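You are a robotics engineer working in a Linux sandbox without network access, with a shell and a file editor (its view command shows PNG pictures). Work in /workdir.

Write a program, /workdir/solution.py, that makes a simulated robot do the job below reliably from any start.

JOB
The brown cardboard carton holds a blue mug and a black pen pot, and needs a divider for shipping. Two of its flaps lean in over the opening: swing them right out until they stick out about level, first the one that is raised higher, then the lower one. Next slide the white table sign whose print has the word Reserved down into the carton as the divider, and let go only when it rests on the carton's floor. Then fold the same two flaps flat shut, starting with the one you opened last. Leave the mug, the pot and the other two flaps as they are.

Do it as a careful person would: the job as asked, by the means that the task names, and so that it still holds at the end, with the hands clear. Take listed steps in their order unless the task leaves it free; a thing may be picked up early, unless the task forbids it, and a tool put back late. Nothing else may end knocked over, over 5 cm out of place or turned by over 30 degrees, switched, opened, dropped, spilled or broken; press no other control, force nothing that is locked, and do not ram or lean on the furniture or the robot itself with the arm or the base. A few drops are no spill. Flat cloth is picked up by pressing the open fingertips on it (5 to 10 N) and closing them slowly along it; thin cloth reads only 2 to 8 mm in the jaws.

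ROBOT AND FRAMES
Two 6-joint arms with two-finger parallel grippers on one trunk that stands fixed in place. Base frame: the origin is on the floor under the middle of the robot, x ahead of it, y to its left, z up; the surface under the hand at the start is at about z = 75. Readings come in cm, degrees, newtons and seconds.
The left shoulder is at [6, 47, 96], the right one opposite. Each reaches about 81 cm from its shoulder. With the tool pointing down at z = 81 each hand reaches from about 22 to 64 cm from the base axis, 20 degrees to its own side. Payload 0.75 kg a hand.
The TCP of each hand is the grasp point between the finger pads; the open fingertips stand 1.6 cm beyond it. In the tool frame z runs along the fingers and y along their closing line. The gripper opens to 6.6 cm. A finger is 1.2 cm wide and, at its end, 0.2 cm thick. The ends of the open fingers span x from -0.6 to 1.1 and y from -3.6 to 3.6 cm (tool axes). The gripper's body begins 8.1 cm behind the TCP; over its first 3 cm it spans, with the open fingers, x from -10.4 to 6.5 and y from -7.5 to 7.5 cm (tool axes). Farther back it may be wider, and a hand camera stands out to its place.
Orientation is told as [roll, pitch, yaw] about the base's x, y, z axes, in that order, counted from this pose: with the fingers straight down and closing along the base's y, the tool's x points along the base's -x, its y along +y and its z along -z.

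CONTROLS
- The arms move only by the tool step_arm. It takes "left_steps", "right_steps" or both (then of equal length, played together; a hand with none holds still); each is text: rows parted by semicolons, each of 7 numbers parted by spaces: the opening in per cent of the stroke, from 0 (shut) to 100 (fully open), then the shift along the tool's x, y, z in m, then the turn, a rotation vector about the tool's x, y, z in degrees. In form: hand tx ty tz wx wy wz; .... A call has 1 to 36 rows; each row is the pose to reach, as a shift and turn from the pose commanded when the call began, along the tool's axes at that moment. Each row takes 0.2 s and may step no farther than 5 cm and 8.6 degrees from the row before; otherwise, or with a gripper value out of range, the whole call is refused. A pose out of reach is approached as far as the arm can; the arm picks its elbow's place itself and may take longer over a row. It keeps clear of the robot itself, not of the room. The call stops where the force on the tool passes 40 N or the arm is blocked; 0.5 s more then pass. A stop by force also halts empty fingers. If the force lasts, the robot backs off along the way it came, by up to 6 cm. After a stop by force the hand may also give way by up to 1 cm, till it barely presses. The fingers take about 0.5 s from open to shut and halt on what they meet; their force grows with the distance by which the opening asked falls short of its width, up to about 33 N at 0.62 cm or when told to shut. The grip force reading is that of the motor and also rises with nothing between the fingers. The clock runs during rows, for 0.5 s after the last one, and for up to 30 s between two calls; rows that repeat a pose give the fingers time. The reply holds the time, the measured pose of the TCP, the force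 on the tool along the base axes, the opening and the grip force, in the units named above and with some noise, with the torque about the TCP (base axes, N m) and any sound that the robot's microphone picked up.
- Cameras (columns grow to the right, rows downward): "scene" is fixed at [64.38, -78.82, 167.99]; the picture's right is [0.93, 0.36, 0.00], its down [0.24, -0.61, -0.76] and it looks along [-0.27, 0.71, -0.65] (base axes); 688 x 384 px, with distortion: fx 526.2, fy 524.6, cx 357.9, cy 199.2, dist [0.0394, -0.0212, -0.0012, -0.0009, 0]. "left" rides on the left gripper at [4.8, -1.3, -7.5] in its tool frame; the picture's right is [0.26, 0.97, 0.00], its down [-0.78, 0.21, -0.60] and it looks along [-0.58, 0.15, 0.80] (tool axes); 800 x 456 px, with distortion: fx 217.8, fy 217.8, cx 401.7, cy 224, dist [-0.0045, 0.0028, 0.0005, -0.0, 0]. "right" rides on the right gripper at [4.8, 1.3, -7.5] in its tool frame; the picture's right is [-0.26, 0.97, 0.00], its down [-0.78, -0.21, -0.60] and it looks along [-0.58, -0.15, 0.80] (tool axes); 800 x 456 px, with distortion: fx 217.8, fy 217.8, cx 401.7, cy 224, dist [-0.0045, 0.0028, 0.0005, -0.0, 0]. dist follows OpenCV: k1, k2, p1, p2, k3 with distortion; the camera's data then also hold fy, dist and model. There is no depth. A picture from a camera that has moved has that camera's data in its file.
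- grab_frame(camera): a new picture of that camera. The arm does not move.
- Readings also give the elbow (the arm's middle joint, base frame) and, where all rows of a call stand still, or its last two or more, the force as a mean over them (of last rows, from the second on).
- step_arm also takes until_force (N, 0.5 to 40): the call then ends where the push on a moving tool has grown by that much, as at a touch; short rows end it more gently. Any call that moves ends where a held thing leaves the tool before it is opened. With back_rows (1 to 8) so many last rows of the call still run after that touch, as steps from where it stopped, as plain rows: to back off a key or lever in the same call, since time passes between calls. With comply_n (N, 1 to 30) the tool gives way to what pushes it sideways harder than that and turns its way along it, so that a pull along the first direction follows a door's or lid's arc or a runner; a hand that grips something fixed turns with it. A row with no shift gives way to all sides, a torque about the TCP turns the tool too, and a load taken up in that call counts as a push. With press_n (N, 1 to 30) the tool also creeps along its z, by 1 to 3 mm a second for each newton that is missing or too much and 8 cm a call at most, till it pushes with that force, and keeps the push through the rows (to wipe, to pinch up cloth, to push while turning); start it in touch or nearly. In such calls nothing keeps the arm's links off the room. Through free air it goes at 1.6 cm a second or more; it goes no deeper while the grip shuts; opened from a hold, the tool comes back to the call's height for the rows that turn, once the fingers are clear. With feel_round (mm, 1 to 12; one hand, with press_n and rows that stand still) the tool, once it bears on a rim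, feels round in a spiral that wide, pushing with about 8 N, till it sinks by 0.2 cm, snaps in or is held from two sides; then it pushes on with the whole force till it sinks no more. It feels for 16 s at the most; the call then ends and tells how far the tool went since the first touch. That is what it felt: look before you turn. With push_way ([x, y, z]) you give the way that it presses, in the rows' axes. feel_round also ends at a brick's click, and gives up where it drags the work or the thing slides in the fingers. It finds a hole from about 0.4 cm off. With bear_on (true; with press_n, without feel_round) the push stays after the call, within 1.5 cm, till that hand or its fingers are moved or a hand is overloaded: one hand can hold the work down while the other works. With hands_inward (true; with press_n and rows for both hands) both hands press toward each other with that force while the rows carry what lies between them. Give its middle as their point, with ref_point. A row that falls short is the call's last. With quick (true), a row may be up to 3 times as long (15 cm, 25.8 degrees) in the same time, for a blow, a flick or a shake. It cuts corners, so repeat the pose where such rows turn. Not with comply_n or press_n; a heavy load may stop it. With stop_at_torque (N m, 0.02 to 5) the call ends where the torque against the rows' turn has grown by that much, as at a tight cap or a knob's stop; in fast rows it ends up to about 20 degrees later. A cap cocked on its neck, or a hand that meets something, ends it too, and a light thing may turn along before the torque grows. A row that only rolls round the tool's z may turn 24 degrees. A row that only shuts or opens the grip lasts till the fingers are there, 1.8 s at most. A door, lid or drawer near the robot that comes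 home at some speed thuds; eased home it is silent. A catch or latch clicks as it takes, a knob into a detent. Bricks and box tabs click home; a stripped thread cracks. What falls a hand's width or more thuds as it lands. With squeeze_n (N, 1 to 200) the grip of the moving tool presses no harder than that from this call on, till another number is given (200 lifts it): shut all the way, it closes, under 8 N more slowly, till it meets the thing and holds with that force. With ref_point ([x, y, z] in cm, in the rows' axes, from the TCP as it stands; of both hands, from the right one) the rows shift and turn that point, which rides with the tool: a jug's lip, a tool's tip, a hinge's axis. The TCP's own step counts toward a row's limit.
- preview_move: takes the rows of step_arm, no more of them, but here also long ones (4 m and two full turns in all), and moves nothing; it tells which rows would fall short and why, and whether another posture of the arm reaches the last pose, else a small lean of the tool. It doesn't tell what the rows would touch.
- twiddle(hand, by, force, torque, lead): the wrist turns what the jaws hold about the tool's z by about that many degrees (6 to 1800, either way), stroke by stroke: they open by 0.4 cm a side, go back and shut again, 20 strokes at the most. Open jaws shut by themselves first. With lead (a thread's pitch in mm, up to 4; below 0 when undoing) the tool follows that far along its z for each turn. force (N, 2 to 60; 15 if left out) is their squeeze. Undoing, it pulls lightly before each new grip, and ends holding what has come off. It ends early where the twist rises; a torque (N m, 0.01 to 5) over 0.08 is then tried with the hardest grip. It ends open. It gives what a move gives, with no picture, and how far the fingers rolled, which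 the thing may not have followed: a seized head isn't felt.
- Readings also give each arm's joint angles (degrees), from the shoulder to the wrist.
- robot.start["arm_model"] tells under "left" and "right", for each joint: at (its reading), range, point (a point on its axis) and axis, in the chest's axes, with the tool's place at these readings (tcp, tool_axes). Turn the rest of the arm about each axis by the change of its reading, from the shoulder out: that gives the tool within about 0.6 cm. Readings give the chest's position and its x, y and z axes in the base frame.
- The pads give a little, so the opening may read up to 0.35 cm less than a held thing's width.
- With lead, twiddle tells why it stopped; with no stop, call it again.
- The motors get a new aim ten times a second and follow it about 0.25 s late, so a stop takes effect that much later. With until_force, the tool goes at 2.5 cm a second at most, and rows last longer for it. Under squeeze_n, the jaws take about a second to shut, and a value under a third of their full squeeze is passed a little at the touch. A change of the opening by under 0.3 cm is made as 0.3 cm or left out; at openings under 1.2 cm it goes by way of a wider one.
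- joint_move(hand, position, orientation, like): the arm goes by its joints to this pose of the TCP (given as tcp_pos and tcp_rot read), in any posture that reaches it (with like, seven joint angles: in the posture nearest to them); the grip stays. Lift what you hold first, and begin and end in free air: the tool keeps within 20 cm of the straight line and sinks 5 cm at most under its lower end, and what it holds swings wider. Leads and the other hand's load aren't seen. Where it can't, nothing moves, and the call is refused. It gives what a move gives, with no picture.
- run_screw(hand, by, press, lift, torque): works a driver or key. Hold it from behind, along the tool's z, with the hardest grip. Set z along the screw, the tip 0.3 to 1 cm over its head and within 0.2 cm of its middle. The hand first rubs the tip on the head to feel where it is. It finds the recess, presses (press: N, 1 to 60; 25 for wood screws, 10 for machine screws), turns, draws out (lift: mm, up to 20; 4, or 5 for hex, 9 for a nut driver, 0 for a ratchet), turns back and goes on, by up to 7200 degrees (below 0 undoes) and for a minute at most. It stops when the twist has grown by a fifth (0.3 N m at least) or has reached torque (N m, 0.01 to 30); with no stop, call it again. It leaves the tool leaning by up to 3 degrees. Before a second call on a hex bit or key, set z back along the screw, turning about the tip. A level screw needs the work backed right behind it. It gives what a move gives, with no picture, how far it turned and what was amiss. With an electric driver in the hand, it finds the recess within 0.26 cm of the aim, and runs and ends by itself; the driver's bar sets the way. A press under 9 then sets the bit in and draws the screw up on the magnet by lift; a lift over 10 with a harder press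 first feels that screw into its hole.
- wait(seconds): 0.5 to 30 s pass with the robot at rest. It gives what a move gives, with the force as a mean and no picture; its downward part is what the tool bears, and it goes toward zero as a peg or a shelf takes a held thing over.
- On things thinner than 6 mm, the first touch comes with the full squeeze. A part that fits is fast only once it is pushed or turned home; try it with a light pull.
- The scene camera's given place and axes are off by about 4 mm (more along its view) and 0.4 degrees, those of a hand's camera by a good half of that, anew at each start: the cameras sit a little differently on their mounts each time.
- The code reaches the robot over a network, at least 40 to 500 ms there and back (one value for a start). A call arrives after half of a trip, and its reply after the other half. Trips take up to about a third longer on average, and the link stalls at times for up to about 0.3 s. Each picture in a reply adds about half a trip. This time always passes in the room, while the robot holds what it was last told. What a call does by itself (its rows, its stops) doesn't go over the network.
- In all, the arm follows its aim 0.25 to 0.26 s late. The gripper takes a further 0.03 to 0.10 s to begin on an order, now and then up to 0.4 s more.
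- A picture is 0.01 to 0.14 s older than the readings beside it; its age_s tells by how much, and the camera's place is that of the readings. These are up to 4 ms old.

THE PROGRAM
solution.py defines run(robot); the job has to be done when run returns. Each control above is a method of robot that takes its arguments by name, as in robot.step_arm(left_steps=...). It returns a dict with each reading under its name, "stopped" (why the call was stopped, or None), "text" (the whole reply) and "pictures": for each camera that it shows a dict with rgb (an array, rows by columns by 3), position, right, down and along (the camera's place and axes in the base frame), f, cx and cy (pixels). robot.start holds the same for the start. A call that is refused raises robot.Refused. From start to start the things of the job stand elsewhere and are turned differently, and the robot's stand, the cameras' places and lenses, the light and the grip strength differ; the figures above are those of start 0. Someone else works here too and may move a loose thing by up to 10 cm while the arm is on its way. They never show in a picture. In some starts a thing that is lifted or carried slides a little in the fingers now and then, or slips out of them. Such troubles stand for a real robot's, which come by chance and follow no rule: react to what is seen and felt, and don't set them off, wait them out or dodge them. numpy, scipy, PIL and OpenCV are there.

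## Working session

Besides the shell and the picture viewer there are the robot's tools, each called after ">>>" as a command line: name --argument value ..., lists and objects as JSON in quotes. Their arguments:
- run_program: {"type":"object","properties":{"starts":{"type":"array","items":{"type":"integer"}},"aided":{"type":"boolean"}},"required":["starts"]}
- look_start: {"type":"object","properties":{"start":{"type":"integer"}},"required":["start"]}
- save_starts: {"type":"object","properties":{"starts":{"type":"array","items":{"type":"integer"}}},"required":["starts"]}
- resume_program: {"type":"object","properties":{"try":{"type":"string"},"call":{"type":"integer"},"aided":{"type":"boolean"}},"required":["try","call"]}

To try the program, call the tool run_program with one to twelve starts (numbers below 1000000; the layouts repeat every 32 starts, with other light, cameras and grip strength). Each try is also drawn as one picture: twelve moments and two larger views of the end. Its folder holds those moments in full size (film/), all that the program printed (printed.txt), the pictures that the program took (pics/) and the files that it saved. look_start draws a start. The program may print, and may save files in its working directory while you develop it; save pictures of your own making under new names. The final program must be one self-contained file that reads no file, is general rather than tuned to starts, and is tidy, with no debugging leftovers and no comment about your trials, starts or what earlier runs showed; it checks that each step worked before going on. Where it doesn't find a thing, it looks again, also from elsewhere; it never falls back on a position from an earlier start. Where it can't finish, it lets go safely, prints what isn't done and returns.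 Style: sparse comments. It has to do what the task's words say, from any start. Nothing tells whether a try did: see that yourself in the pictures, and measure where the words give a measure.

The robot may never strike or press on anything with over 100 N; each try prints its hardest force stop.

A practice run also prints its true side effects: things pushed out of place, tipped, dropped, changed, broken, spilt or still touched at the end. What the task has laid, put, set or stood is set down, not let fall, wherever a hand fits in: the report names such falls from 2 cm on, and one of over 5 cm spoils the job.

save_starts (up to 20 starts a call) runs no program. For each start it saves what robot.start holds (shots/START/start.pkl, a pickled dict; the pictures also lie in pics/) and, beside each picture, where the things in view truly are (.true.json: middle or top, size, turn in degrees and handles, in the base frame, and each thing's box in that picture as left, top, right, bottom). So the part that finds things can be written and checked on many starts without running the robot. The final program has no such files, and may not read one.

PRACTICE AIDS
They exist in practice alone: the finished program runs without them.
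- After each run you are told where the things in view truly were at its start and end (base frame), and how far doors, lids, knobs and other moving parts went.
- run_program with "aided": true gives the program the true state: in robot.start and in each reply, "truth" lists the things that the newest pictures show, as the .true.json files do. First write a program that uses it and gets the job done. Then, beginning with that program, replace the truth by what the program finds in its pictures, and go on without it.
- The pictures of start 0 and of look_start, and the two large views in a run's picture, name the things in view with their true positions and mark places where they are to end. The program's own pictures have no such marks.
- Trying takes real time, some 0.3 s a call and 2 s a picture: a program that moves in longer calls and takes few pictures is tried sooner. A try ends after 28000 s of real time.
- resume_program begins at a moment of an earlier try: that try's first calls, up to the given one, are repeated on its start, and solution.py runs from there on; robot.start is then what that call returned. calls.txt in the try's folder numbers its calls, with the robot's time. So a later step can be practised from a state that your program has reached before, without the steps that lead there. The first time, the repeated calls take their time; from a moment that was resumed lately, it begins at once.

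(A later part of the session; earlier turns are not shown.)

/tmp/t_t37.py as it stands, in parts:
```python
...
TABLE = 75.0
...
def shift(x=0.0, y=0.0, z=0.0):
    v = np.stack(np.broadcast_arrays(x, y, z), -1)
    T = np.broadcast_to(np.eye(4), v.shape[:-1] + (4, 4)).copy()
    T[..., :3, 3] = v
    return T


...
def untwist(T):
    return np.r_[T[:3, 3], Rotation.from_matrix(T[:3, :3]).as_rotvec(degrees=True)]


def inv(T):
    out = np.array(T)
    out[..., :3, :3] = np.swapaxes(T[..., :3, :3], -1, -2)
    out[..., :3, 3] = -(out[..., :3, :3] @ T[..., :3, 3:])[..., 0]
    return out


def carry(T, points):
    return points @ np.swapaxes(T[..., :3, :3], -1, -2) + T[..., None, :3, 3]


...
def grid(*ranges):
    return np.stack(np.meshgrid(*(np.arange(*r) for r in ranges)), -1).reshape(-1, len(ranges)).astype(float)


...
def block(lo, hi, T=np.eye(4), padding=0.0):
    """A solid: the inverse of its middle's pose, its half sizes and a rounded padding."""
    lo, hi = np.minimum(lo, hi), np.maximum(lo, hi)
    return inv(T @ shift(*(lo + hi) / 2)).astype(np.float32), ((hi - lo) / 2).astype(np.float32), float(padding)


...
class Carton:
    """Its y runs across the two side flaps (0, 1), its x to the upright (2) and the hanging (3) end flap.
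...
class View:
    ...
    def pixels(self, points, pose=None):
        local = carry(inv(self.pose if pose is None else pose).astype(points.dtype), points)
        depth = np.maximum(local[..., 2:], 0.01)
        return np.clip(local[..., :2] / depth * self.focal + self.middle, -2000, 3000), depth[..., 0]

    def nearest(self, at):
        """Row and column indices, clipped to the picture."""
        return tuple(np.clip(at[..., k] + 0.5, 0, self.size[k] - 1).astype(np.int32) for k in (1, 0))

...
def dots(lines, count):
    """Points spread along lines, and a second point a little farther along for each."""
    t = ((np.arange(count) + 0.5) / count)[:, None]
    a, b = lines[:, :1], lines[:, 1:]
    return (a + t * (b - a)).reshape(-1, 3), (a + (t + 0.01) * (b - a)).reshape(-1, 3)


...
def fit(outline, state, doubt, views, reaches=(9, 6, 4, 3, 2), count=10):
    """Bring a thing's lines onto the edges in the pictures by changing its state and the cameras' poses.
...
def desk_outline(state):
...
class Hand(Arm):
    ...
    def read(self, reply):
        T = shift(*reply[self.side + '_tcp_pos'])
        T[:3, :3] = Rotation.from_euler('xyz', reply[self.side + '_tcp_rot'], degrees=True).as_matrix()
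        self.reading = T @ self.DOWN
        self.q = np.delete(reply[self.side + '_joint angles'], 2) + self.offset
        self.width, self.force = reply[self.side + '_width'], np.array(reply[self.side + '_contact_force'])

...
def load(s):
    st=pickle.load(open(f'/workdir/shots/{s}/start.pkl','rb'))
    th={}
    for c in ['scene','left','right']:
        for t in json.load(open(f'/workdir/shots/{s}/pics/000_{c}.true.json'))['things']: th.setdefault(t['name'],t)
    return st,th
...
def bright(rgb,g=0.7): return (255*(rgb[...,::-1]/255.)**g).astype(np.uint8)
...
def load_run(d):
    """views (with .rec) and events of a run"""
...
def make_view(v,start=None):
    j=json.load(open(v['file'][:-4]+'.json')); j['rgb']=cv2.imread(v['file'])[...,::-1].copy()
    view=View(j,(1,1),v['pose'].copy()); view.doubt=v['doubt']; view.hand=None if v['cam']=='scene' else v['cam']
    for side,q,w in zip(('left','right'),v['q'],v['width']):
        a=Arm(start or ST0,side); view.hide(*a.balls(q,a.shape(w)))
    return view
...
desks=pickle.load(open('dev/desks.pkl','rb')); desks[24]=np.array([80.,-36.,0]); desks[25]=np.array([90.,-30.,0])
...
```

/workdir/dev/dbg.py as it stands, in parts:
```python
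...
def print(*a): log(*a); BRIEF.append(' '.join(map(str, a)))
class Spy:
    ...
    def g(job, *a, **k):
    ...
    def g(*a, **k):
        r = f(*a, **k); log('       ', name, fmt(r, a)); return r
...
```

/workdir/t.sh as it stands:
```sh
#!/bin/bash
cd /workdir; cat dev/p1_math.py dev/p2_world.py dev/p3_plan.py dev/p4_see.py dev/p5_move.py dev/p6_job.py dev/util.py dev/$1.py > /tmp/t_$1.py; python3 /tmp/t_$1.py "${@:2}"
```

View /tmp/m.png

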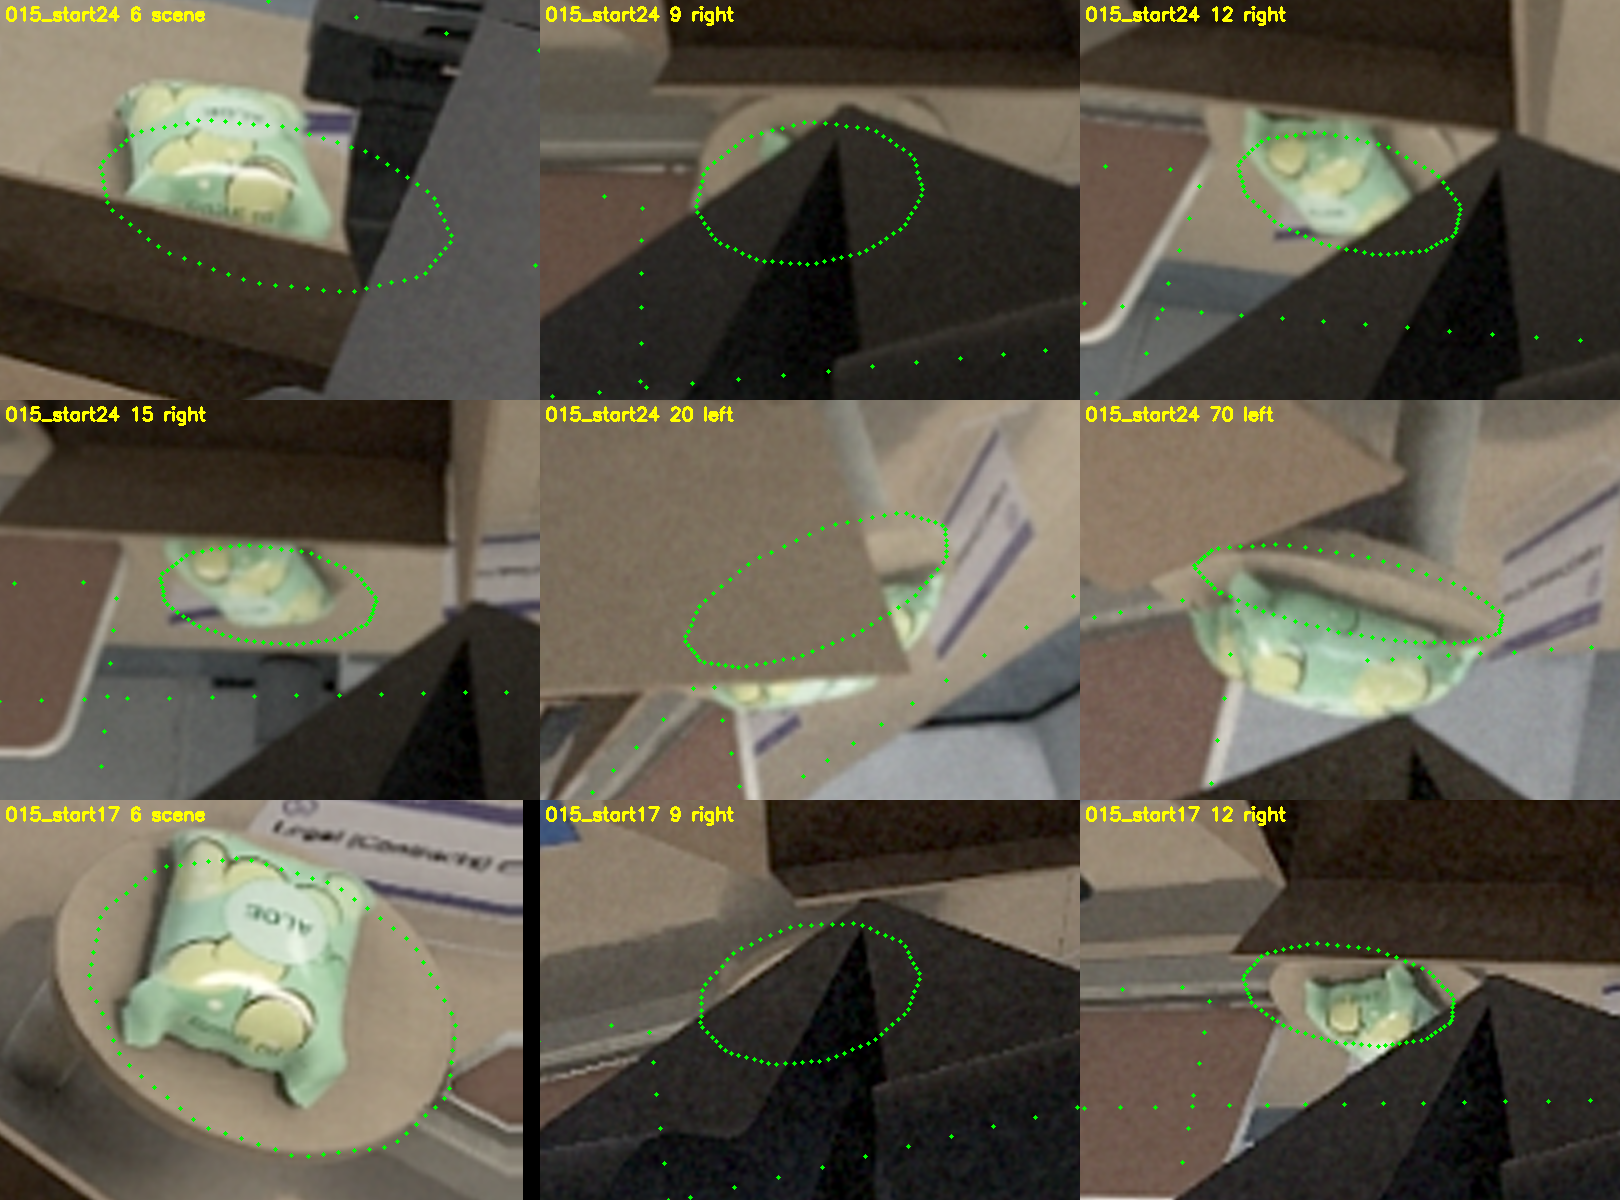

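```bash
cd /workdir && cat > dev/t38.py <<'E'
from collections import Counter
c=Counter()
for s in range(32):
    st,th=load(s); c.update(th.keys())
print(c)
for s in range(32):
    st,th=load(s)
    print(s, desks[s], *['%s %s %s'%(k[:9], th[k].get('centre'), th[k].get('yaw')) for k in th if k in('wet wipes pack','left cable flap','right cable flap')])
st,th=load(24); print(th['wet wipes pack'])
E
./t.sh t38; sed -n 1,178p dev/p4_see.py
```

```text
Counter({'carton near flap': 32, 'carton far flap': 32, 'table sign': 32, 'open carton': 31, 'carton wall flap': 30, 'mug': 25, 'carton room flap': 25, 'pen pot': 16, 'place card': 14, 'back leaf of the table 9 card': 6, 'rubber stamp': 5, 'ink pad': 4, 'ink pad lid': 4, 'wet wipes pack': 4, 'microfibre cloth': 2, 'carton': 2, 'blue pen cap': 1, 'pen': 1, 'black marker pen cap': 1, 'marker pen': 1})
0 [ 70.9 -37.6  -0.1]
1 [ 84.7 -21.5  -0. ]
2 [ 81.1 -25.5   0.1]
3 [ 84.9 -42.2  -0.1]
4 [ 74.  -40.7   0.1]
5 [ 81.2 -37.2  -0.3]
6 [ 79.3 -41.7   0.2]
7 [ 91.1 -25.8   0. ]
8 [ 70.6 -45.8  -0.2]
9 [ 79.9 -37.4  -0. ]
10 [ 74.2 -44.9  -0. ]
11 [ 80.9 -45.6  -0.2]
12 [ 79.5 -37.8   0.2]
13 [ 74.8 -32.4   0.1]
14 [ 79.6 -27.    0.2]
15 [ 85. -51.   0.]
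16 [ 81.3 -39.7  -0.2] wet wipes [79.3, -40.5, 92.6] None
17 [ 79.5 -45.7  -0. ]
18 [ 78.4 -57.3   0. ]
19 [ 79.4 -36.9   0. ]
20 [ 73.8 -41.4  -0. ] wet wipes [74.3, -40.5, 92.6] None
21 [ 79.8 -41.9  -0.1] wet wipes [79.3, -40.5, 92.6] None
22 [ 80.5 -46.8  -0.2]
23 [ 89.7 -17.5  -0. ]
24 [ 80. -36.   0.] wet wipes [74.3, -40.5, 92.6] None
25 [ 90. -30.   0.]
26 [ 81.5 -25.9   0.1]
27 [ 85.  -43.1   0. ]
28 [ 79.4 -39.9  -0.2]
29 [ 78.5 -44.5   0.2]
30 [ 80.9 -45.9  -0. ]
31 [ 83.7 -44.    0.1]
{'name': 'wet wipes pack', 'centre': [74.3, -40.5, 92.6], 'corners': [[66.4, -37.6, 90.9], [68.3, -46.3, 90.9], [82.2, -43.4, 90.9], [80.3, -34.6, 90.9]], 'top_z': 95.8, 'box': [550, 144, 597, 178]}
# ---------------------------------------------------------------- seeing

def camera_pose(picture):
    T = shift(*picture['position'])
    T[:3, :3] = Rotation.from_matrix(np.transpose([picture[key] for key in ('right', 'down', 'along')])).as_matrix()
    return T


class View:
    """An undistorted picture, its camera's pose, and how far that pose may be off."""
    WAYS = 12

    def __init__(self, picture, doubt, pose=None):
        self.pose = camera_pose(picture) if pose is None else pose
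        self.doubt = np.repeat(doubt, 3)
        self.focal = np.array([picture['f'], picture.get('fy', picture['f'])])
        self.middle = np.array([picture['cx'], picture['cy']])
        K = np.array([[self.focal[0], 0, self.middle[0]], [0, self.focal[1], self.middle[1]], [0, 0, 1]])
        self.size = picture['rgb'].shape[1::-1]
        maps = cv2.initUndistortRectifyMap(K, np.array(picture.get('dist', np.zeros(5))), None, K, self.size, cv2.CV_32FC1)
        self.rgb = cv2.remap(picture['rgb'], *maps, cv2.INTER_LINEAR, borderMode=cv2.BORDER_REPLICATE)
        red, green, blue = cv2.split(self.rgb.astype(np.float32) + 10)
        self.light = cv2.GaussianBlur(np.log((red + green + blue) / 3), (0, 0), 0.7)
        self.warmth = np.log(cv2.GaussianBlur(red, (0, 0), 1.1) / cv2.GaussianBlur(blue, (0, 0), 1.1))
        self.tone = np.dstack([self.light, self.warmth])
        red, green, blue = (np.log(cv2.GaussianBlur(c, (0, 0), 0.9) + 15) for c in (red, green, blue))
        ridge = cv2.morphologyEx(blue + 0.9 * red - 1.9 * green, cv2.MORPH_TOPHAT, np.ones((25, 25), np.uint8))
        self.purple = np.clip((ridge - 0.035) / 0.11, 0, 1) * np.clip((self.light - 3.1) / 0.5, 0, 1)
        self.free = np.zeros(self.light.shape, np.uint8)
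        self.free[3:-3, 3:-3] = 1
        self.fitted = self._edges = None

    def hide(self, middles, radii):
        """Leave out the parts of the picture that these balls cover."""
        u, v = np.meshgrid(*(np.arange(1.5, n, 4) for n in self.size))
        rays = np.dstack([(np.dstack([u, v]) - self.middle) / self.focal, np.ones_like(u)])
        local = carry(inv(self.pose), middles)
        far = np.linalg.norm(local, axis=1)
        outside = far > radii + 1.5
        cosines = rays @ (local / far[:, None])[outside].T / np.linalg.norm(rays, axis=2, keepdims=True)
        covered = (cosines > np.sqrt(1 - (radii / far)[outside] ** 2)).any(2)
        self.free[cv2.resize(covered.astype(np.uint8), self.size, interpolation=cv2.INTER_NEAREST) > 0] = 0

    def pixels(self, points, pose=None):
        local = carry(inv(self.pose if pose is None else pose).astype(points.dtype), points)
        depth = np.maximum(local[..., 2:], 0.01)
        return np.clip(local[..., :2] / depth * self.focal + self.middle, -2000, 3000), depth[..., 0]

    def nearest(self, at):
        """Row and column indices, clipped to the picture."""
        return tuple(np.clip(at[..., k] + 0.5, 0, self.size[k] - 1).astype(np.int32) for k in (1, 0))

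    def sample(self, image, at):
        flat = at.reshape(-1, at.shape[-2], 2).astype(np.float32)
        return cv2.remap(image, flat, None, cv2.INTER_LINEAR, borderMode=cv2.BORDER_REPLICATE).reshape(at.shape[:-1] + image.shape[2:])

    def edges(self):
        """For each direction, how much more than by chance a straight edge runs near each pixel."""
        if self._edges is None:
            dx, dy = (cv2.Sobel(self.tone, cv2.CV_32F, *order) / 8 for order in ((1, 0), (0, 1)))
            layers = []
            for way in np.arange(self.WAYS) * np.pi / self.WAYS:
                c, s = np.cos(way), np.sin(way)
                run, across = (cv2.line(np.zeros((13, 13), np.float32), (round(6 - n * a), round(6 - n * b)),
                                        (round(6 + n * a), round(6 + n * b)), 1.0) for n, a, b in ((6, c, s), (3, -s, c)))
                step = np.abs(cv2.filter2D(c * dy - s * dx, -1, run / run.sum()))
                step -= 2 * np.abs(cv2.filter2D(c * dx + s * dy, -1, run / run.sum()))
                step = np.maximum(step.max(-1), 0) ** 2
                strength = cv2.dilate(step / (step + 0.012 ** 2), across.astype(np.uint8))
                strength = cv2.GaussianBlur(strength, (0, 0), 1.5)
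                layers.append((strength - 0.15 - 0.5 * cv2.blur(strength, (31, 31))) * self.free)
            self._edges = np.array(layers)
        return self._edges


def in_sight(points, eye, faces):
    """Which points no face hides from the eye; each face is flat along its own x."""
    clear = np.ones(np.broadcast_shapes(points.shape, eye.shape)[:-1], bool)
    for T, half, _ in faces:
        p, e = (np.moveaxis(v.astype(np.float32) @ T[:3, :3].T + T[:3, 3], -1, 0) for v in (points, eye))
        t = p[0] / (p[0] - e[0] + 1e-6)
        clear &= ((np.abs(p[0]) < 0.4) | (t < 0) | (t > 1)
                  | (np.abs(p[1] + t * (e[1] - p[1])) > half[1]) | (np.abs(p[2] + t * (e[2] - p[2])) > half[2]))
    return clear


def dots(lines, count):
    """Points spread along lines, and a second point a little farther along for each."""
    t = ((np.arange(count) + 0.5) / count)[:, None]
    a, b = lines[:, :1], lines[:, 1:]
    return (a + t * (b - a)).reshape(-1, 3), (a + (t + 0.01) * (b - a)).reshape(-1, 3)


def edge_score(view, poses, lines, faces, count=6):
    """How well the picture shows the lines of a thing at each of the poses."""
    points, ahead = dots(lines, count)
    cameras = (inv(poses) @ view.pose).astype(np.float32)
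    at, depth = view.pixels(points.astype(np.float32), cameras)
    run = view.pixels(ahead.astype(np.float32), cameras)[0] - at
    way = np.round(np.arctan2(run[..., 1], run[..., 0]) * View.WAYS / np.pi).astype(np.int32) % View.WAYS
    length = np.minimum(np.hypot(run[..., 0], run[..., 1]) * 100, 160) / count
    seen = in_sight(points, cameras[..., None, :3, 3], faces)
    return (view.edges()[(way,) + view.nearest(at)] * length * seen).sum(-1)


def fit(outline, state, doubt, views, reaches=(9, 6, 4, 3, 2), count=10):
    """Bring a thing's lines onto the edges in the pictures by changing its state and the cameras' poses.

    Returns the state, its remaining doubt, the cameras' poses and the share of the lines that was found.
    """
    n = len(state)
    scale = np.concatenate([doubt] + [view.doubt for view in views])
    x = np.zeros(len(scale))

    def now(x):
        v = x * scale
        return state + v[:n], [view.pose @ twist(v[n + 6 * k:n + 6 * k + 6]) for k, view in enumerate(views)]

    for reach in np.repeat(reaches, 2):
        current, cameras = now(x)
        lines, darker, faces = outline(current)
        points, ahead = dots(lines, count)
        darker = points + np.repeat(darker, count, 0)
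        nudged = np.array([dots(outline(current + 0.01 * step)[0], count)[0] for step in np.diag(doubt)])
        rows, errors, weights, shares = [], [], [], []
        for k, (view, camera) in enumerate(zip(views, cameras)):
            at, depth = view.pixels(points, camera)
            run = view.pixels(ahead, camera)[0] - at
            length = np.linalg.norm(run, axis=1) + 1e-9
            run /= length[:, None]
            normal = run[:, ::-1] * [-1, 1]
            seen = in_sight(points, camera[:3, 3], faces) & (view.free[view.nearest(at)] > 0) & (depth > 3)
            offsets = np.arange(-reach - 1, reach + 1.1, 0.5)
            grid = (at[:, None, None] + offsets[:, None, None] * normal[:, None, None]
                    + np.arange(-3, 4)[:, None] * run[:, None, None])
            tone = view.sample(view.tone, grid.reshape(len(at), -1, 2)).reshape(grid.shape).mean(2)
            slope = (tone[:, 4:] - tone[:, :-4]) / 2
            offsets = offsets[2:-2]
            strength = np.linalg.norm(slope, axis=-1)
            peak = np.pad((strength[:, 1:-1] >= strength[:, 2:]) & (strength[:, 1:-1] >= strength[:, :-2]), ((0, 0), (1, 1)))
            polarity = ((view.pixels(darker, camera)[0] - at) * normal).sum(1, keepdims=True)
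            peak &= polarity * slope[..., 0] < 1e-9
            merit = peak * strength / (strength + 0.03) * np.exp(-(offsets / reach) ** 2)
            best = merit.argmax(1)
            strength = (strength * peak)[np.arange(len(at)), best] ** 2
            found = strength / (strength + 0.012 ** 2) * seen
            J = np.zeros((len(at), len(x)))
            J[:, :n] = ((view.pixels(nudged, camera)[0] - at) * normal).sum(-1).T / 0.01
            moved = np.array([camera @ twist(0.01 * step) for step in np.diag(view.doubt)])
            J[:, n + 6 * k:n + 6 * k + 6] = ((view.pixels(points, moved)[0] - at) * normal).sum(-1).T / 0.01
            extent = np.minimum(length * 100 / count, 12) / 12
            noise = np.hypot(0.7, 0.15 * view.focal[0] / depth)
            rows.append(J / noise[:, None])
            errors.append(offsets[best] / noise)
            weights.append(found * extent * 0.4)
            shares.append([(found * extent * (np.abs(errors[-1]) < 1.6)).sum(), (seen * extent).sum()])
        J, error, weight = np.vstack(rows), np.concatenate(errors), np.concatenate(weights)
        step = np.zeros(len(x))
        for _ in range(4):
            w = weight / (1 + ((error - J @ step) / (0.4 * reach)) ** 2) ** 2
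            H = J.T @ (J * w[:, None]) + np.eye(len(x))
            step = np.linalg.solve(H, J.T @ (w * error) - x)
        x += step
    current, cameras = now(x)
    return current, np.sqrt(np.diag(np.linalg.inv(H)))[:n] * doubt, cameras, np.array(shares)


def carton_outline(state):
    carton = Carton(*state)
    a, b, h = Carton.HALF_X, Carton.HALF_Y, Carton.HEIGHT
    foot = carry(carton.pose, np.array([[a, -b, 0], [a, b, 0], [-a, b, 0], [-a, -b, 0]]))
    lines = [[p, q] for p, q in zip(foot, np.roll(foot, 1, 0))] + [[p, p + (h - 0.5) * UP] for p in foot]
    for i, (_, _, _, half, length) in enumerate(Carton.FLAPS):
        corners = carry(carton.flap(i), np.array([[0, -half, 0], [0, -half, length], [0, half, length], [0, half, 0]]))
        lines += [[p, q] for p, q in zip(corners, np.roll(corners, 1, 0))]
    return np.array(lines), np.zeros((len(lines), 3)), carton.faces()
```

```bash
cd /workdir && cat > dev/t39.py <<'E'
ims=[]
for d,ns,st in eval(sys.argv[1]):
    V,E=load_run(d); S=[e['scene'] for e in E][-1]
    for v in V:
        if v['n'] in ns:
            view=make_view(v); im=bright(view.rgb).copy()
            if v['cam']=='scene': view.pose=S
            k=2; big=cv2.resize(im,None,fx=k,fy=k,interpolation=cv2.INTER_CUBIC)
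            l,_,f=desk_outline(st); P,_=dots(l,14); p,dd=view.pixels(P,view.pose)
            for a in p[dd>2]: cv2.circle(big,tuple(int(round((x+0.5)*k)) for x in a),1,(0,255,0),-1)
            big=cv2.copyMakeBorder(big,0,200,0,300,0)[:560,:1600]
            cv2.putText(big,'%s %d %s'%(d,v['n'],v['cam']),(5,20),0,0.6,(0,255,255),2); ims.append(big)
cv2.imwrite('/tmp/m.png',np.vstack(ims))
E
./t.sh t39 "[('015_start24',[47,61],[74.3,-40.5,0]),('015_start17',[46],[79.3,-45.5,0])]"
```

```text
(no output)
```

View /tmp/m.png

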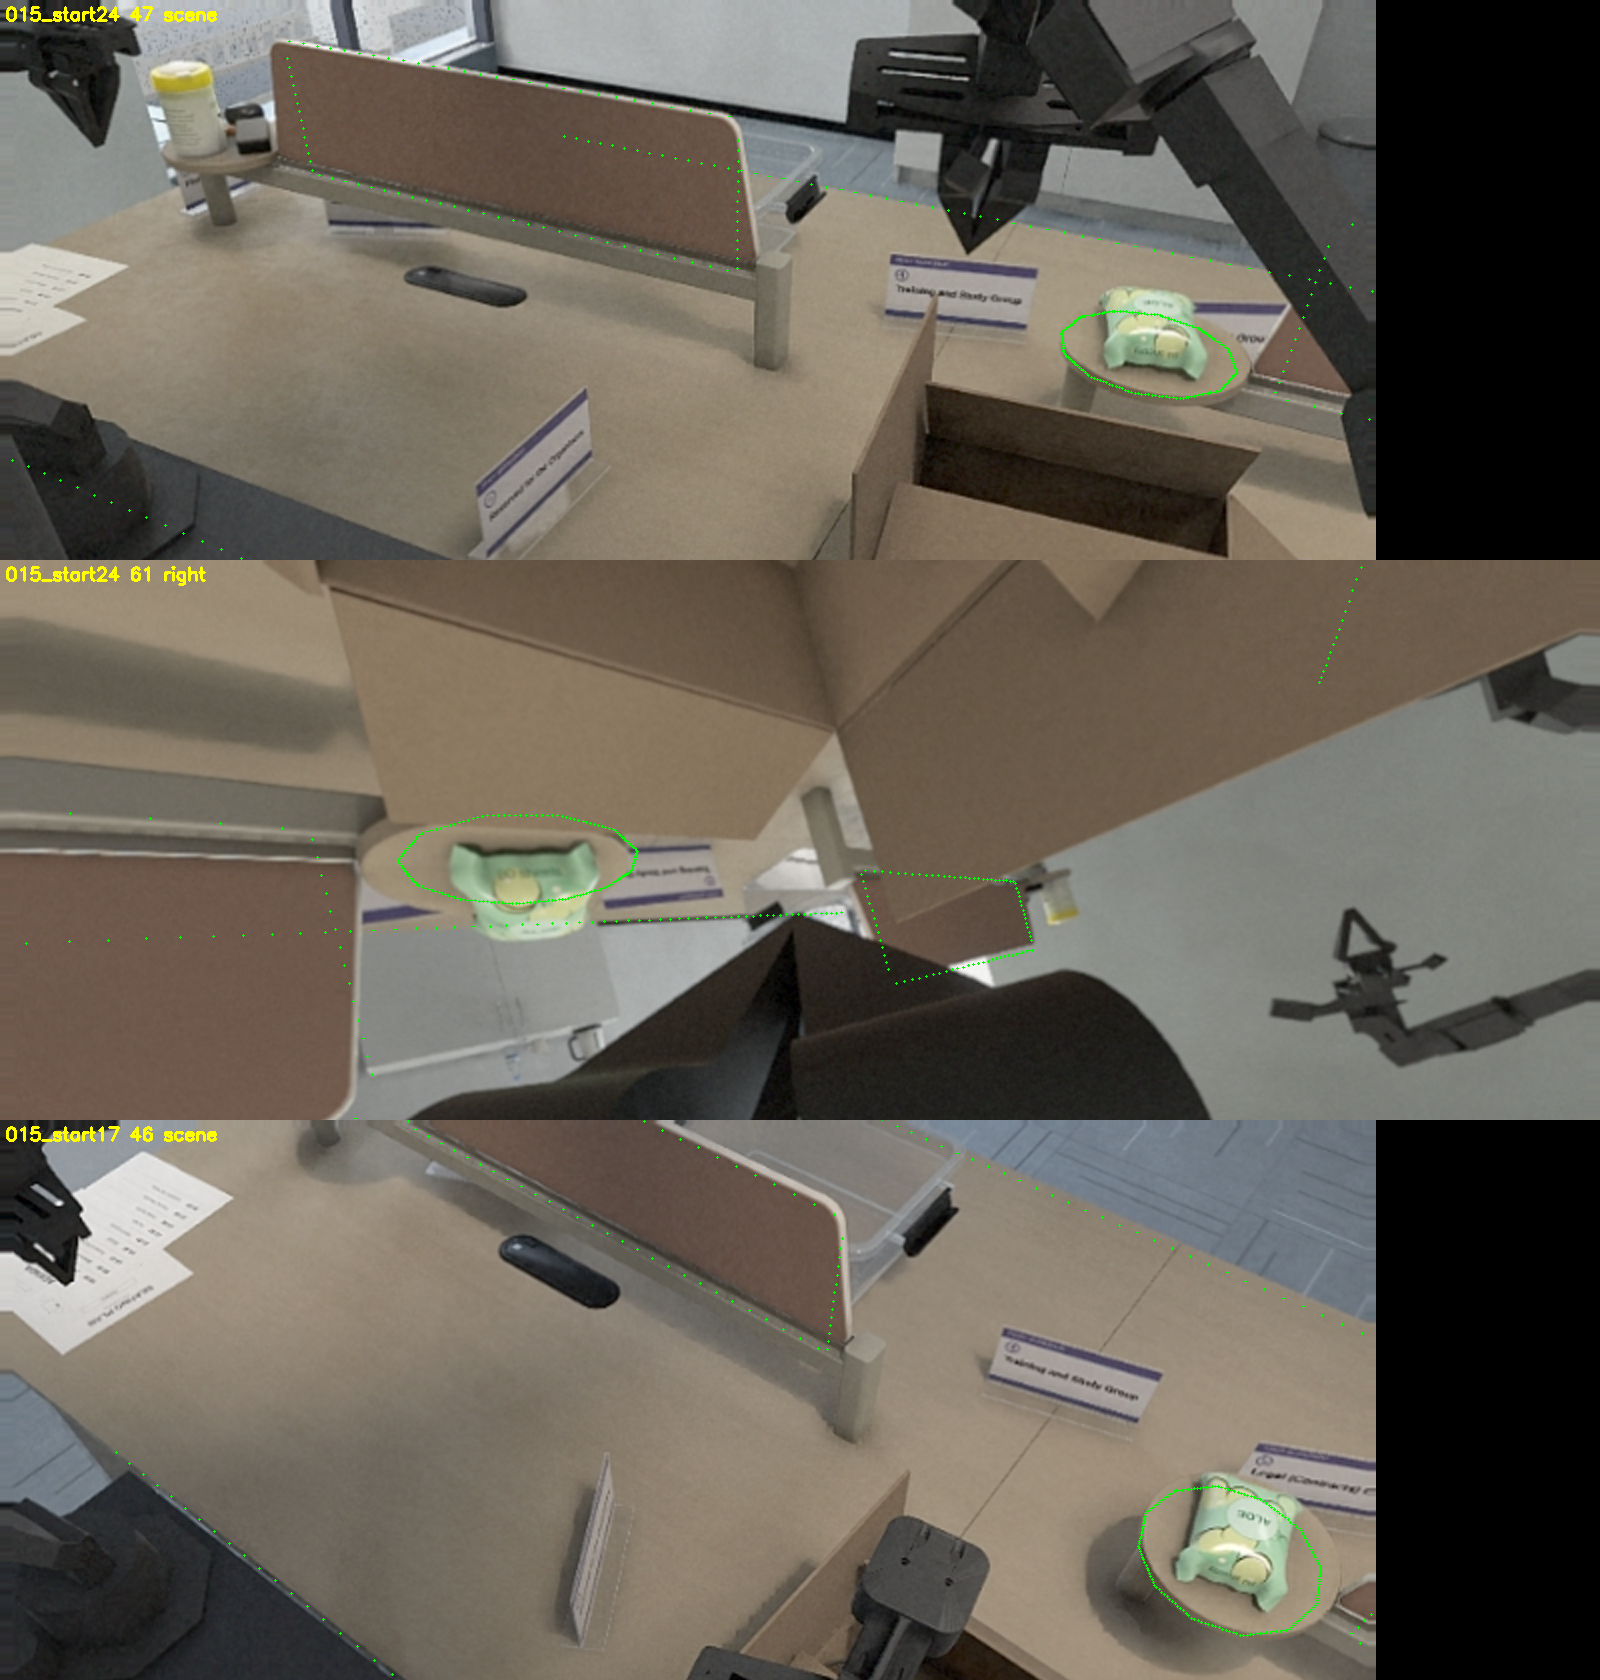

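```bash
cd /workdir && cat > dev/t40.py <<'E'
runs={'015_start24':(74.3,-40.5),'015_start17':(79.3,-45.5),'015_start11':(79.3,-45.5),'015_start12':(79.3,-35.5),'015_start14':(79.3,-25.5),'015_start9':(79.3,-35.5),'014_start10':(74.3,-45.5),'011_start13':(74.3,-30.5),'011_start3':(84.3,-40.5)}
names='x0 cy R H PERIOD ya0 ya1 yb0 yb1 zb zt seam half face'.split()
def model(s):
    x0,cy,R,H,P,ya0,ya1,yb0,yb1,zb,zt,seam,half,face=s
    lines=[];dark=[]
    t=np.radians(np.arange(0,361,20))
    for k in (0,P):
        rim=np.c_[x0+R*np.cos(t),k+cy+R*np.sin(t),H+0*t]; lines+=list(zip(rim,rim[1:])); dark+=[[0,0,0]]*(len(t)-1)
        f=x0-face; m=(ya0+yb0)/2
        def side(y0,y1): return [[f,k+y0,zb],[f,k+y0+(y1-y0)*0.85,zb+(zt-zb)*0.85]]
        lines+=[side(ya0,ya1),side(yb0,yb1)]; dark+=[[0,-.1,0],[0,.1,0]]
        for y0,y1 in((ya0,ya1-3),(yb0,yb1+3)):
            lines+=[[[f,k+y0,zb],[f,k+m,zb]],[[f,k+y1,zt],[f,k+m,zt]]]; dark+=[[0,0,.1],[0,0,-.1]]
    lines+=[[[x0+x,y,0],[x0+x,y+40,0]] for x in(-half,half) for y in range(-80,120,40)]
    lines+=[[[x0+x,seam,0],[x0+x+30,seam,0]] for x in(-60,-30,0,30)]
    dark+=[[0,0,0]]*(len(lines)-len(dark))
    faces=[block([x0-face-.1,k+ya0,zb],[x0-face+.1,k+yb0,zt],shift(z=TABLE)) for k in(0,P)]
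    return np.array(lines,float)+[0,0,TABLE],np.array(dark,float),faces
def mask_carton(view,st):
    for T,h,_ in Carton(*st).faces():
        c=carry(inv(T).astype(float),grid((-1,2,2),(-1,2,2),(-1,2,2))*(h+0.5)); p,d=view.pixels(c)
        if d.min()>1: cv2.fillConvexPoly(view.free,cv2.convexHull(p.astype(np.int32)),0)
        elif d.max()>1: view.free[:]=0
s0=np.array([0,-0.5,10,15.9,140,-11.5,-14,-89,-86.5,14,32.5,27.5,60,1.])
views=[]
for d,off in runs.items():
    V,E=load_run(d); got=[]
    for v in V:
        if v['n']<=33 or (v['cam']=='scene' and any(g.hand is None for g in got)): continue
        p=carry(inv(v['pose']),np.array([[off[0],off[1],TABLE+16]]))[0]
        if v['cam']!='scene' and not(p[2]>15 and abs(p[0]/p[2])<1.5 and -1<p[1]/p[2]<-0.2): continue
        view=make_view(v); mask_carton(view,v['carton']); view.pose=shift(-off[0],-off[1])@view.pose; view.name=(d,v['n'])
        view.doubt=np.repeat([0.3,0.3] if v['cam']=='scene' else [0.4,0.8],3)
        at,_=view.pixels(np.array([[0,0,TABLE+16.]]))
        if v['cam']=='scene' or view.free[view.nearest(at)][0]: got.append(view)
        if len(got)>=4: break
    views+=got
print(len(views))
doubt=np.array([1,1,1,.2,1,2,2,2,2,1,1,2,1,.5])
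s,left,cams,sh=fit(model,s0,doubt,views,(7,5,4,3,2))
for n,a,b in zip(names,s,left): print(n,'%.2f +-%.2f'%(a,b),end='; ')
print()
for v,c,h in zip(views,cams,sh): print(v.name,v.hand,untwist(inv(v.pose)@c),h)
ims=[]
for v,c in list(zip(views,cams))[:6]:
    k=2; big=cv2.resize(bright(v.rgb),None,fx=k,fy=k,interpolation=cv2.INTER_CUBIC)
    l,_,f=model(s); P,_=dots(l,10); p,dd=v.pixels(P,c)
    for a in p[dd>2]: cv2.circle(big,tuple(int(round((x+0.5)*k)) for x in a),1,(0,255,0),-1)
    ims.append(cv2.copyMakeBorder(big,0,200,0,300,0)[:480,:1600])
cv2.imwrite('/tmp/m.png',np.vstack([ims[k] for k in(0,1,4)]))
E
OMP_NUM_THREADS=1 ./t.sh t40
```

```text
27
x0 0.19 +-0.14; cy -0.82 +-0.11; R 10.12 +-0.05; H 15.44 +-0.05; PERIOD 140.47 +-0.42; ya0 -10.23 +-0.15; ya1 -14.11 +-0.20; yb0 -90.27 +-0.50; yb1 -86.82 +-0.59; zb 13.41 +-0.09; zt 33.06 +-0.10; seam 26.00 +-0.10; half 59.92 +-0.08; face 0.47 +-0.09; 
('015_start24', 35) None [-0.1 -0.1  0.   0.1 -0.1  0.2] [ 92.2 120.7]
('015_start24', 66) left [ 0.1  0.1 -0.1  0.4 -0.   0.1] [50.5 60.3]
('015_start24', 93) left [-0.  -0.1  0.2  0.1  0.1  0.6] [55.6 89.1]
('015_start24', 112) left [0.1 0.  0.  0.4 0.  0.1] [48.1 61.1]
('015_start17', 35) None [ 0.1 -0.   0.2 -0.2 -0.1  0.5] [105.7 116.8]
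('015_start17', 169) left [ 0.  -0.1  0.1  0.4 -0.5  0.2] [64.  74.4]
('015_start17', 196) left [ 0.  -0.1  0.1  0.4 -0.3  0.2] [62.8 72. ]
('015_start17', 217) right [-0.   0.1  0.2  0.1 -0.4  0.5] [36.9 43.6]
('015_start11', 35) None [-0.1 -0.1  0.1 -0.  -0.2  0.1] [66.6 83.8]
('015_start11', 177) right [ 0.   0.1 -0.1  0.5 -0.2 -0.1] [72.9 85.6]
('015_start12', 34) None [ 0.   0.  -0.  -0.1  0.  -0.3] [ 50.9 100.8]
('015_start14', 34) None [-0.1 -0.  -0.1  0.1 -0.2  0.2] [62.8 84.5]
('015_start14', 64) left [-0.1  0.1  0.1 -0.6  0.3 -0.1] [29.8 47.2]
('015_start14', 69) left [-0.2 -0.2 -0.1 -0.7  0.4  0.1] [35.8 54.3]
('015_start14', 155) right [ 0.1  0.2 -0.2  0.1  0.   0.8] [63.8 83.9]
('015_start9', 34) None [-0.   0.1 -0.1 -0.   0.2 -0.3] [86.5 97.4]
('015_start9', 77) right [-0.1  0.2 -0.1  0.1 -0.  -0.2] [56.5 67.8]
('015_start9', 161) left [-0.2 -0.1 -0.  -0.4  0.2 -0.2] [51.8 73.1]
('015_start9', 164) left [ 0.  -0.1 -0.1 -0.   0.1 -0.1] [ 87.5 106.5]
('014_start10', 34) None [-0.   0.1  0.  -0.2 -0.2 -0.2] [63.7 77.9]
('014_start10', 45) left [ 0.1  0.1 -0.1 -0.5 -0.3  0.2] [ 55.3 104.4]
('014_start10', 73) left [-0.3  0.2  0.1 -0.3 -0.2 -0.7] [39.8 68.1]
('014_start10', 89) right [-0.1  0.   0.   0.4  0.5 -0.3] [44.3 70.2]
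('011_start13', 36) None [-0.1  0.1 -0.  -0.1 -0.2  0.1] [101.2 130.6]
('011_start13', 46) right [-0.2  0.2  0.3 -0.4  0.4  0.2] [60.9 97.2]
('011_start3', 34) None [-0.1 -0.1  0.1 -0.1 -0.1 -0.1] [70.7 92.3]
('011_start3', 130) left [-0.  -0.1 -0.1  0.5 -0.4  0. ] [27.7 55.6]
```

View /tmp/m.png

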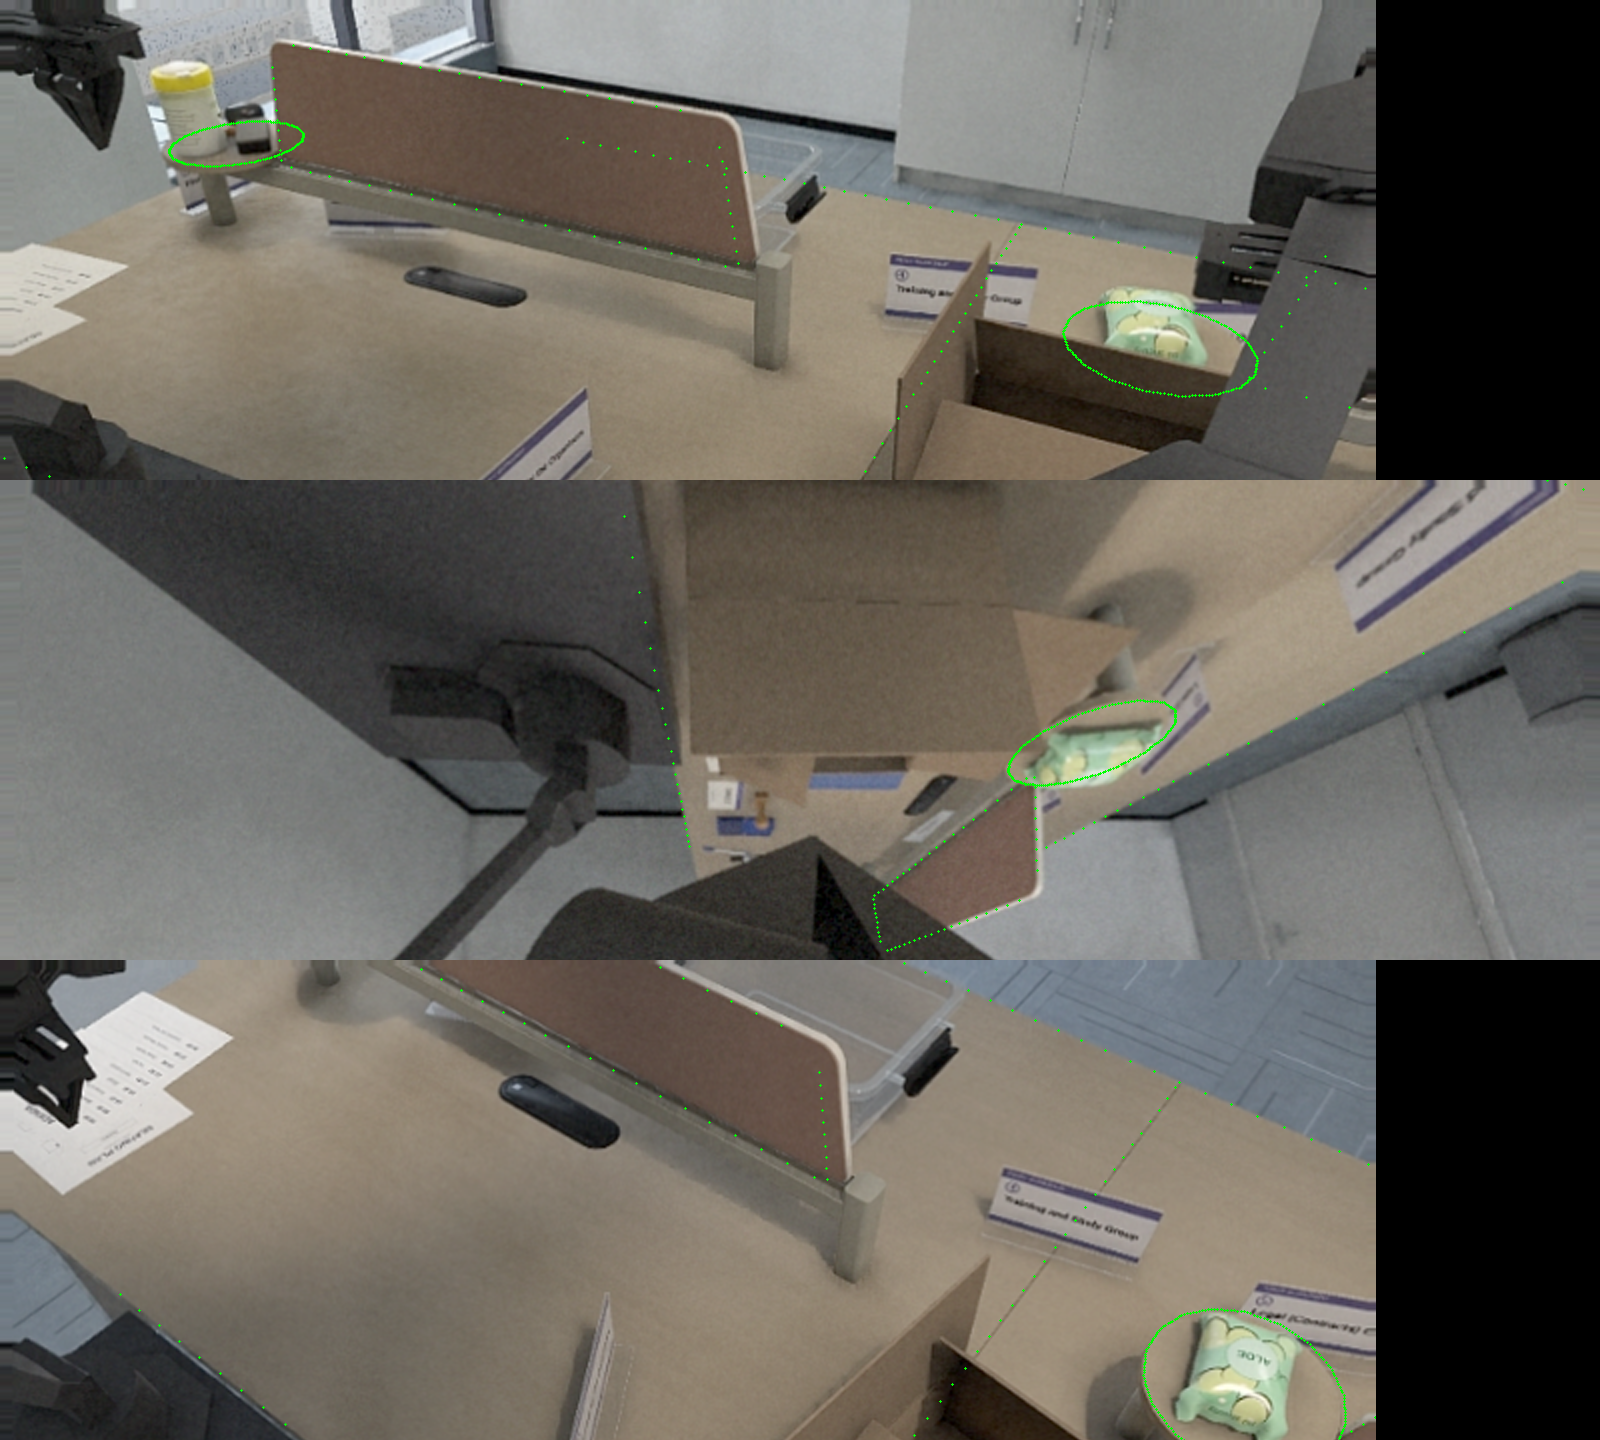

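```bash
cd /workdir && python3 - <<'E'
s=open('dev/t40.py').read()
a=s.index("names="); b=s.index("def mask_carton")
s=s[:a]+'''names='x0 cy R H a0 a1 a2 a3 b0 b1 b2 b3 zb zt seam half face'.split()
def model(s):
    x0,cy,R,H,*e,zb,zt,seam,half,face=s
    t=np.radians(np.arange(0,361,20))
    rim=np.c_[x0+R*np.cos(t),cy+R*np.sin(t),H+0*t]; lines=list(zip(rim,rim[1:])); dark=[[0,0,0]]*(len(t)-1); faces=[]
    for ya0,ya1,yb0,yb1 in np.reshape(e,(2,4)):
        f=x0-face; m=(ya0+yb0)/2
        def side(y0,y1): return [[f,y0,zb],[f,y0+(y1-y0)*0.85,zb+(zt-zb)*0.85]]
        lines+=[side(ya0,ya1),side(yb0,yb1)]; dark+=[[0,-.1,0],[0,.1,0]]
        for y0,y1 in((ya0,ya1-3),(yb0,yb1+3)):
            lines+=[[[f,y0,zb],[f,m,zb]],[[f,y1,zt],[f,m,zt]]]; dark+=[[0,0,.1],[0,0,-.1]]
        faces.append(block([x0-face-.1,ya0,zb],[x0-face+.1,yb0,zt],shift(z=TABLE)))
    lines+=[[[x0+x,y,0],[x0+x,y+40,0]] for x in(-half,half) for y in range(-80,120,40)]
    lines+=[[[x0+x,seam,0],[x0+x+30,seam,0]] for x in(-60,-30,0,30)]
    dark+=[[0,0,0]]*(len(lines)-len(dark))
    return np.array(lines,float)+[0,0,TABLE],np.array(dark,float),faces
'''+s[b:]
s=s.replace("s0=np.array([0,-0.5,10,15.9,140,-11.5,-14,-89,-86.5,14,32.5,27.5,60,1.])","s0=np.array([0.2,-0.8,10.1,15.5,130.5,127,48.5,52,-10.2,-14,-92,-88.5,13.4,33,26,60,.5])")
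s=s.replace("doubt=np.array([1,1,1,.2,1,2,2,2,2,1,1,2,1,.5])","doubt=np.array([1,1,1,.5]+[2]*8+[1,1,2,1,.5])")
open('dev/t40.py','w').write(s)
E
OMP_NUM_THREADS=1 ./t.sh t40 | head -2
```

```text
27
x0 0.47 +-0.14; cy -0.83 +-0.11; R 10.18 +-0.05; H 15.24 +-0.05; a0 131.17 +-0.81; a1 127.05 +-0.78; a2 47.49 +-0.15; a3 51.24 +-0.17; b0 -10.38 +-0.15; b1 -14.36 +-0.19; b2 -91.99 +-1.82; b3 -88.52 +-1.80; zb 13.00 +-0.08; zt 32.78 +-0.09; seam 26.05 +-0.10; half 59.95 +-0.08; face 0.13 +-0.08; 
```

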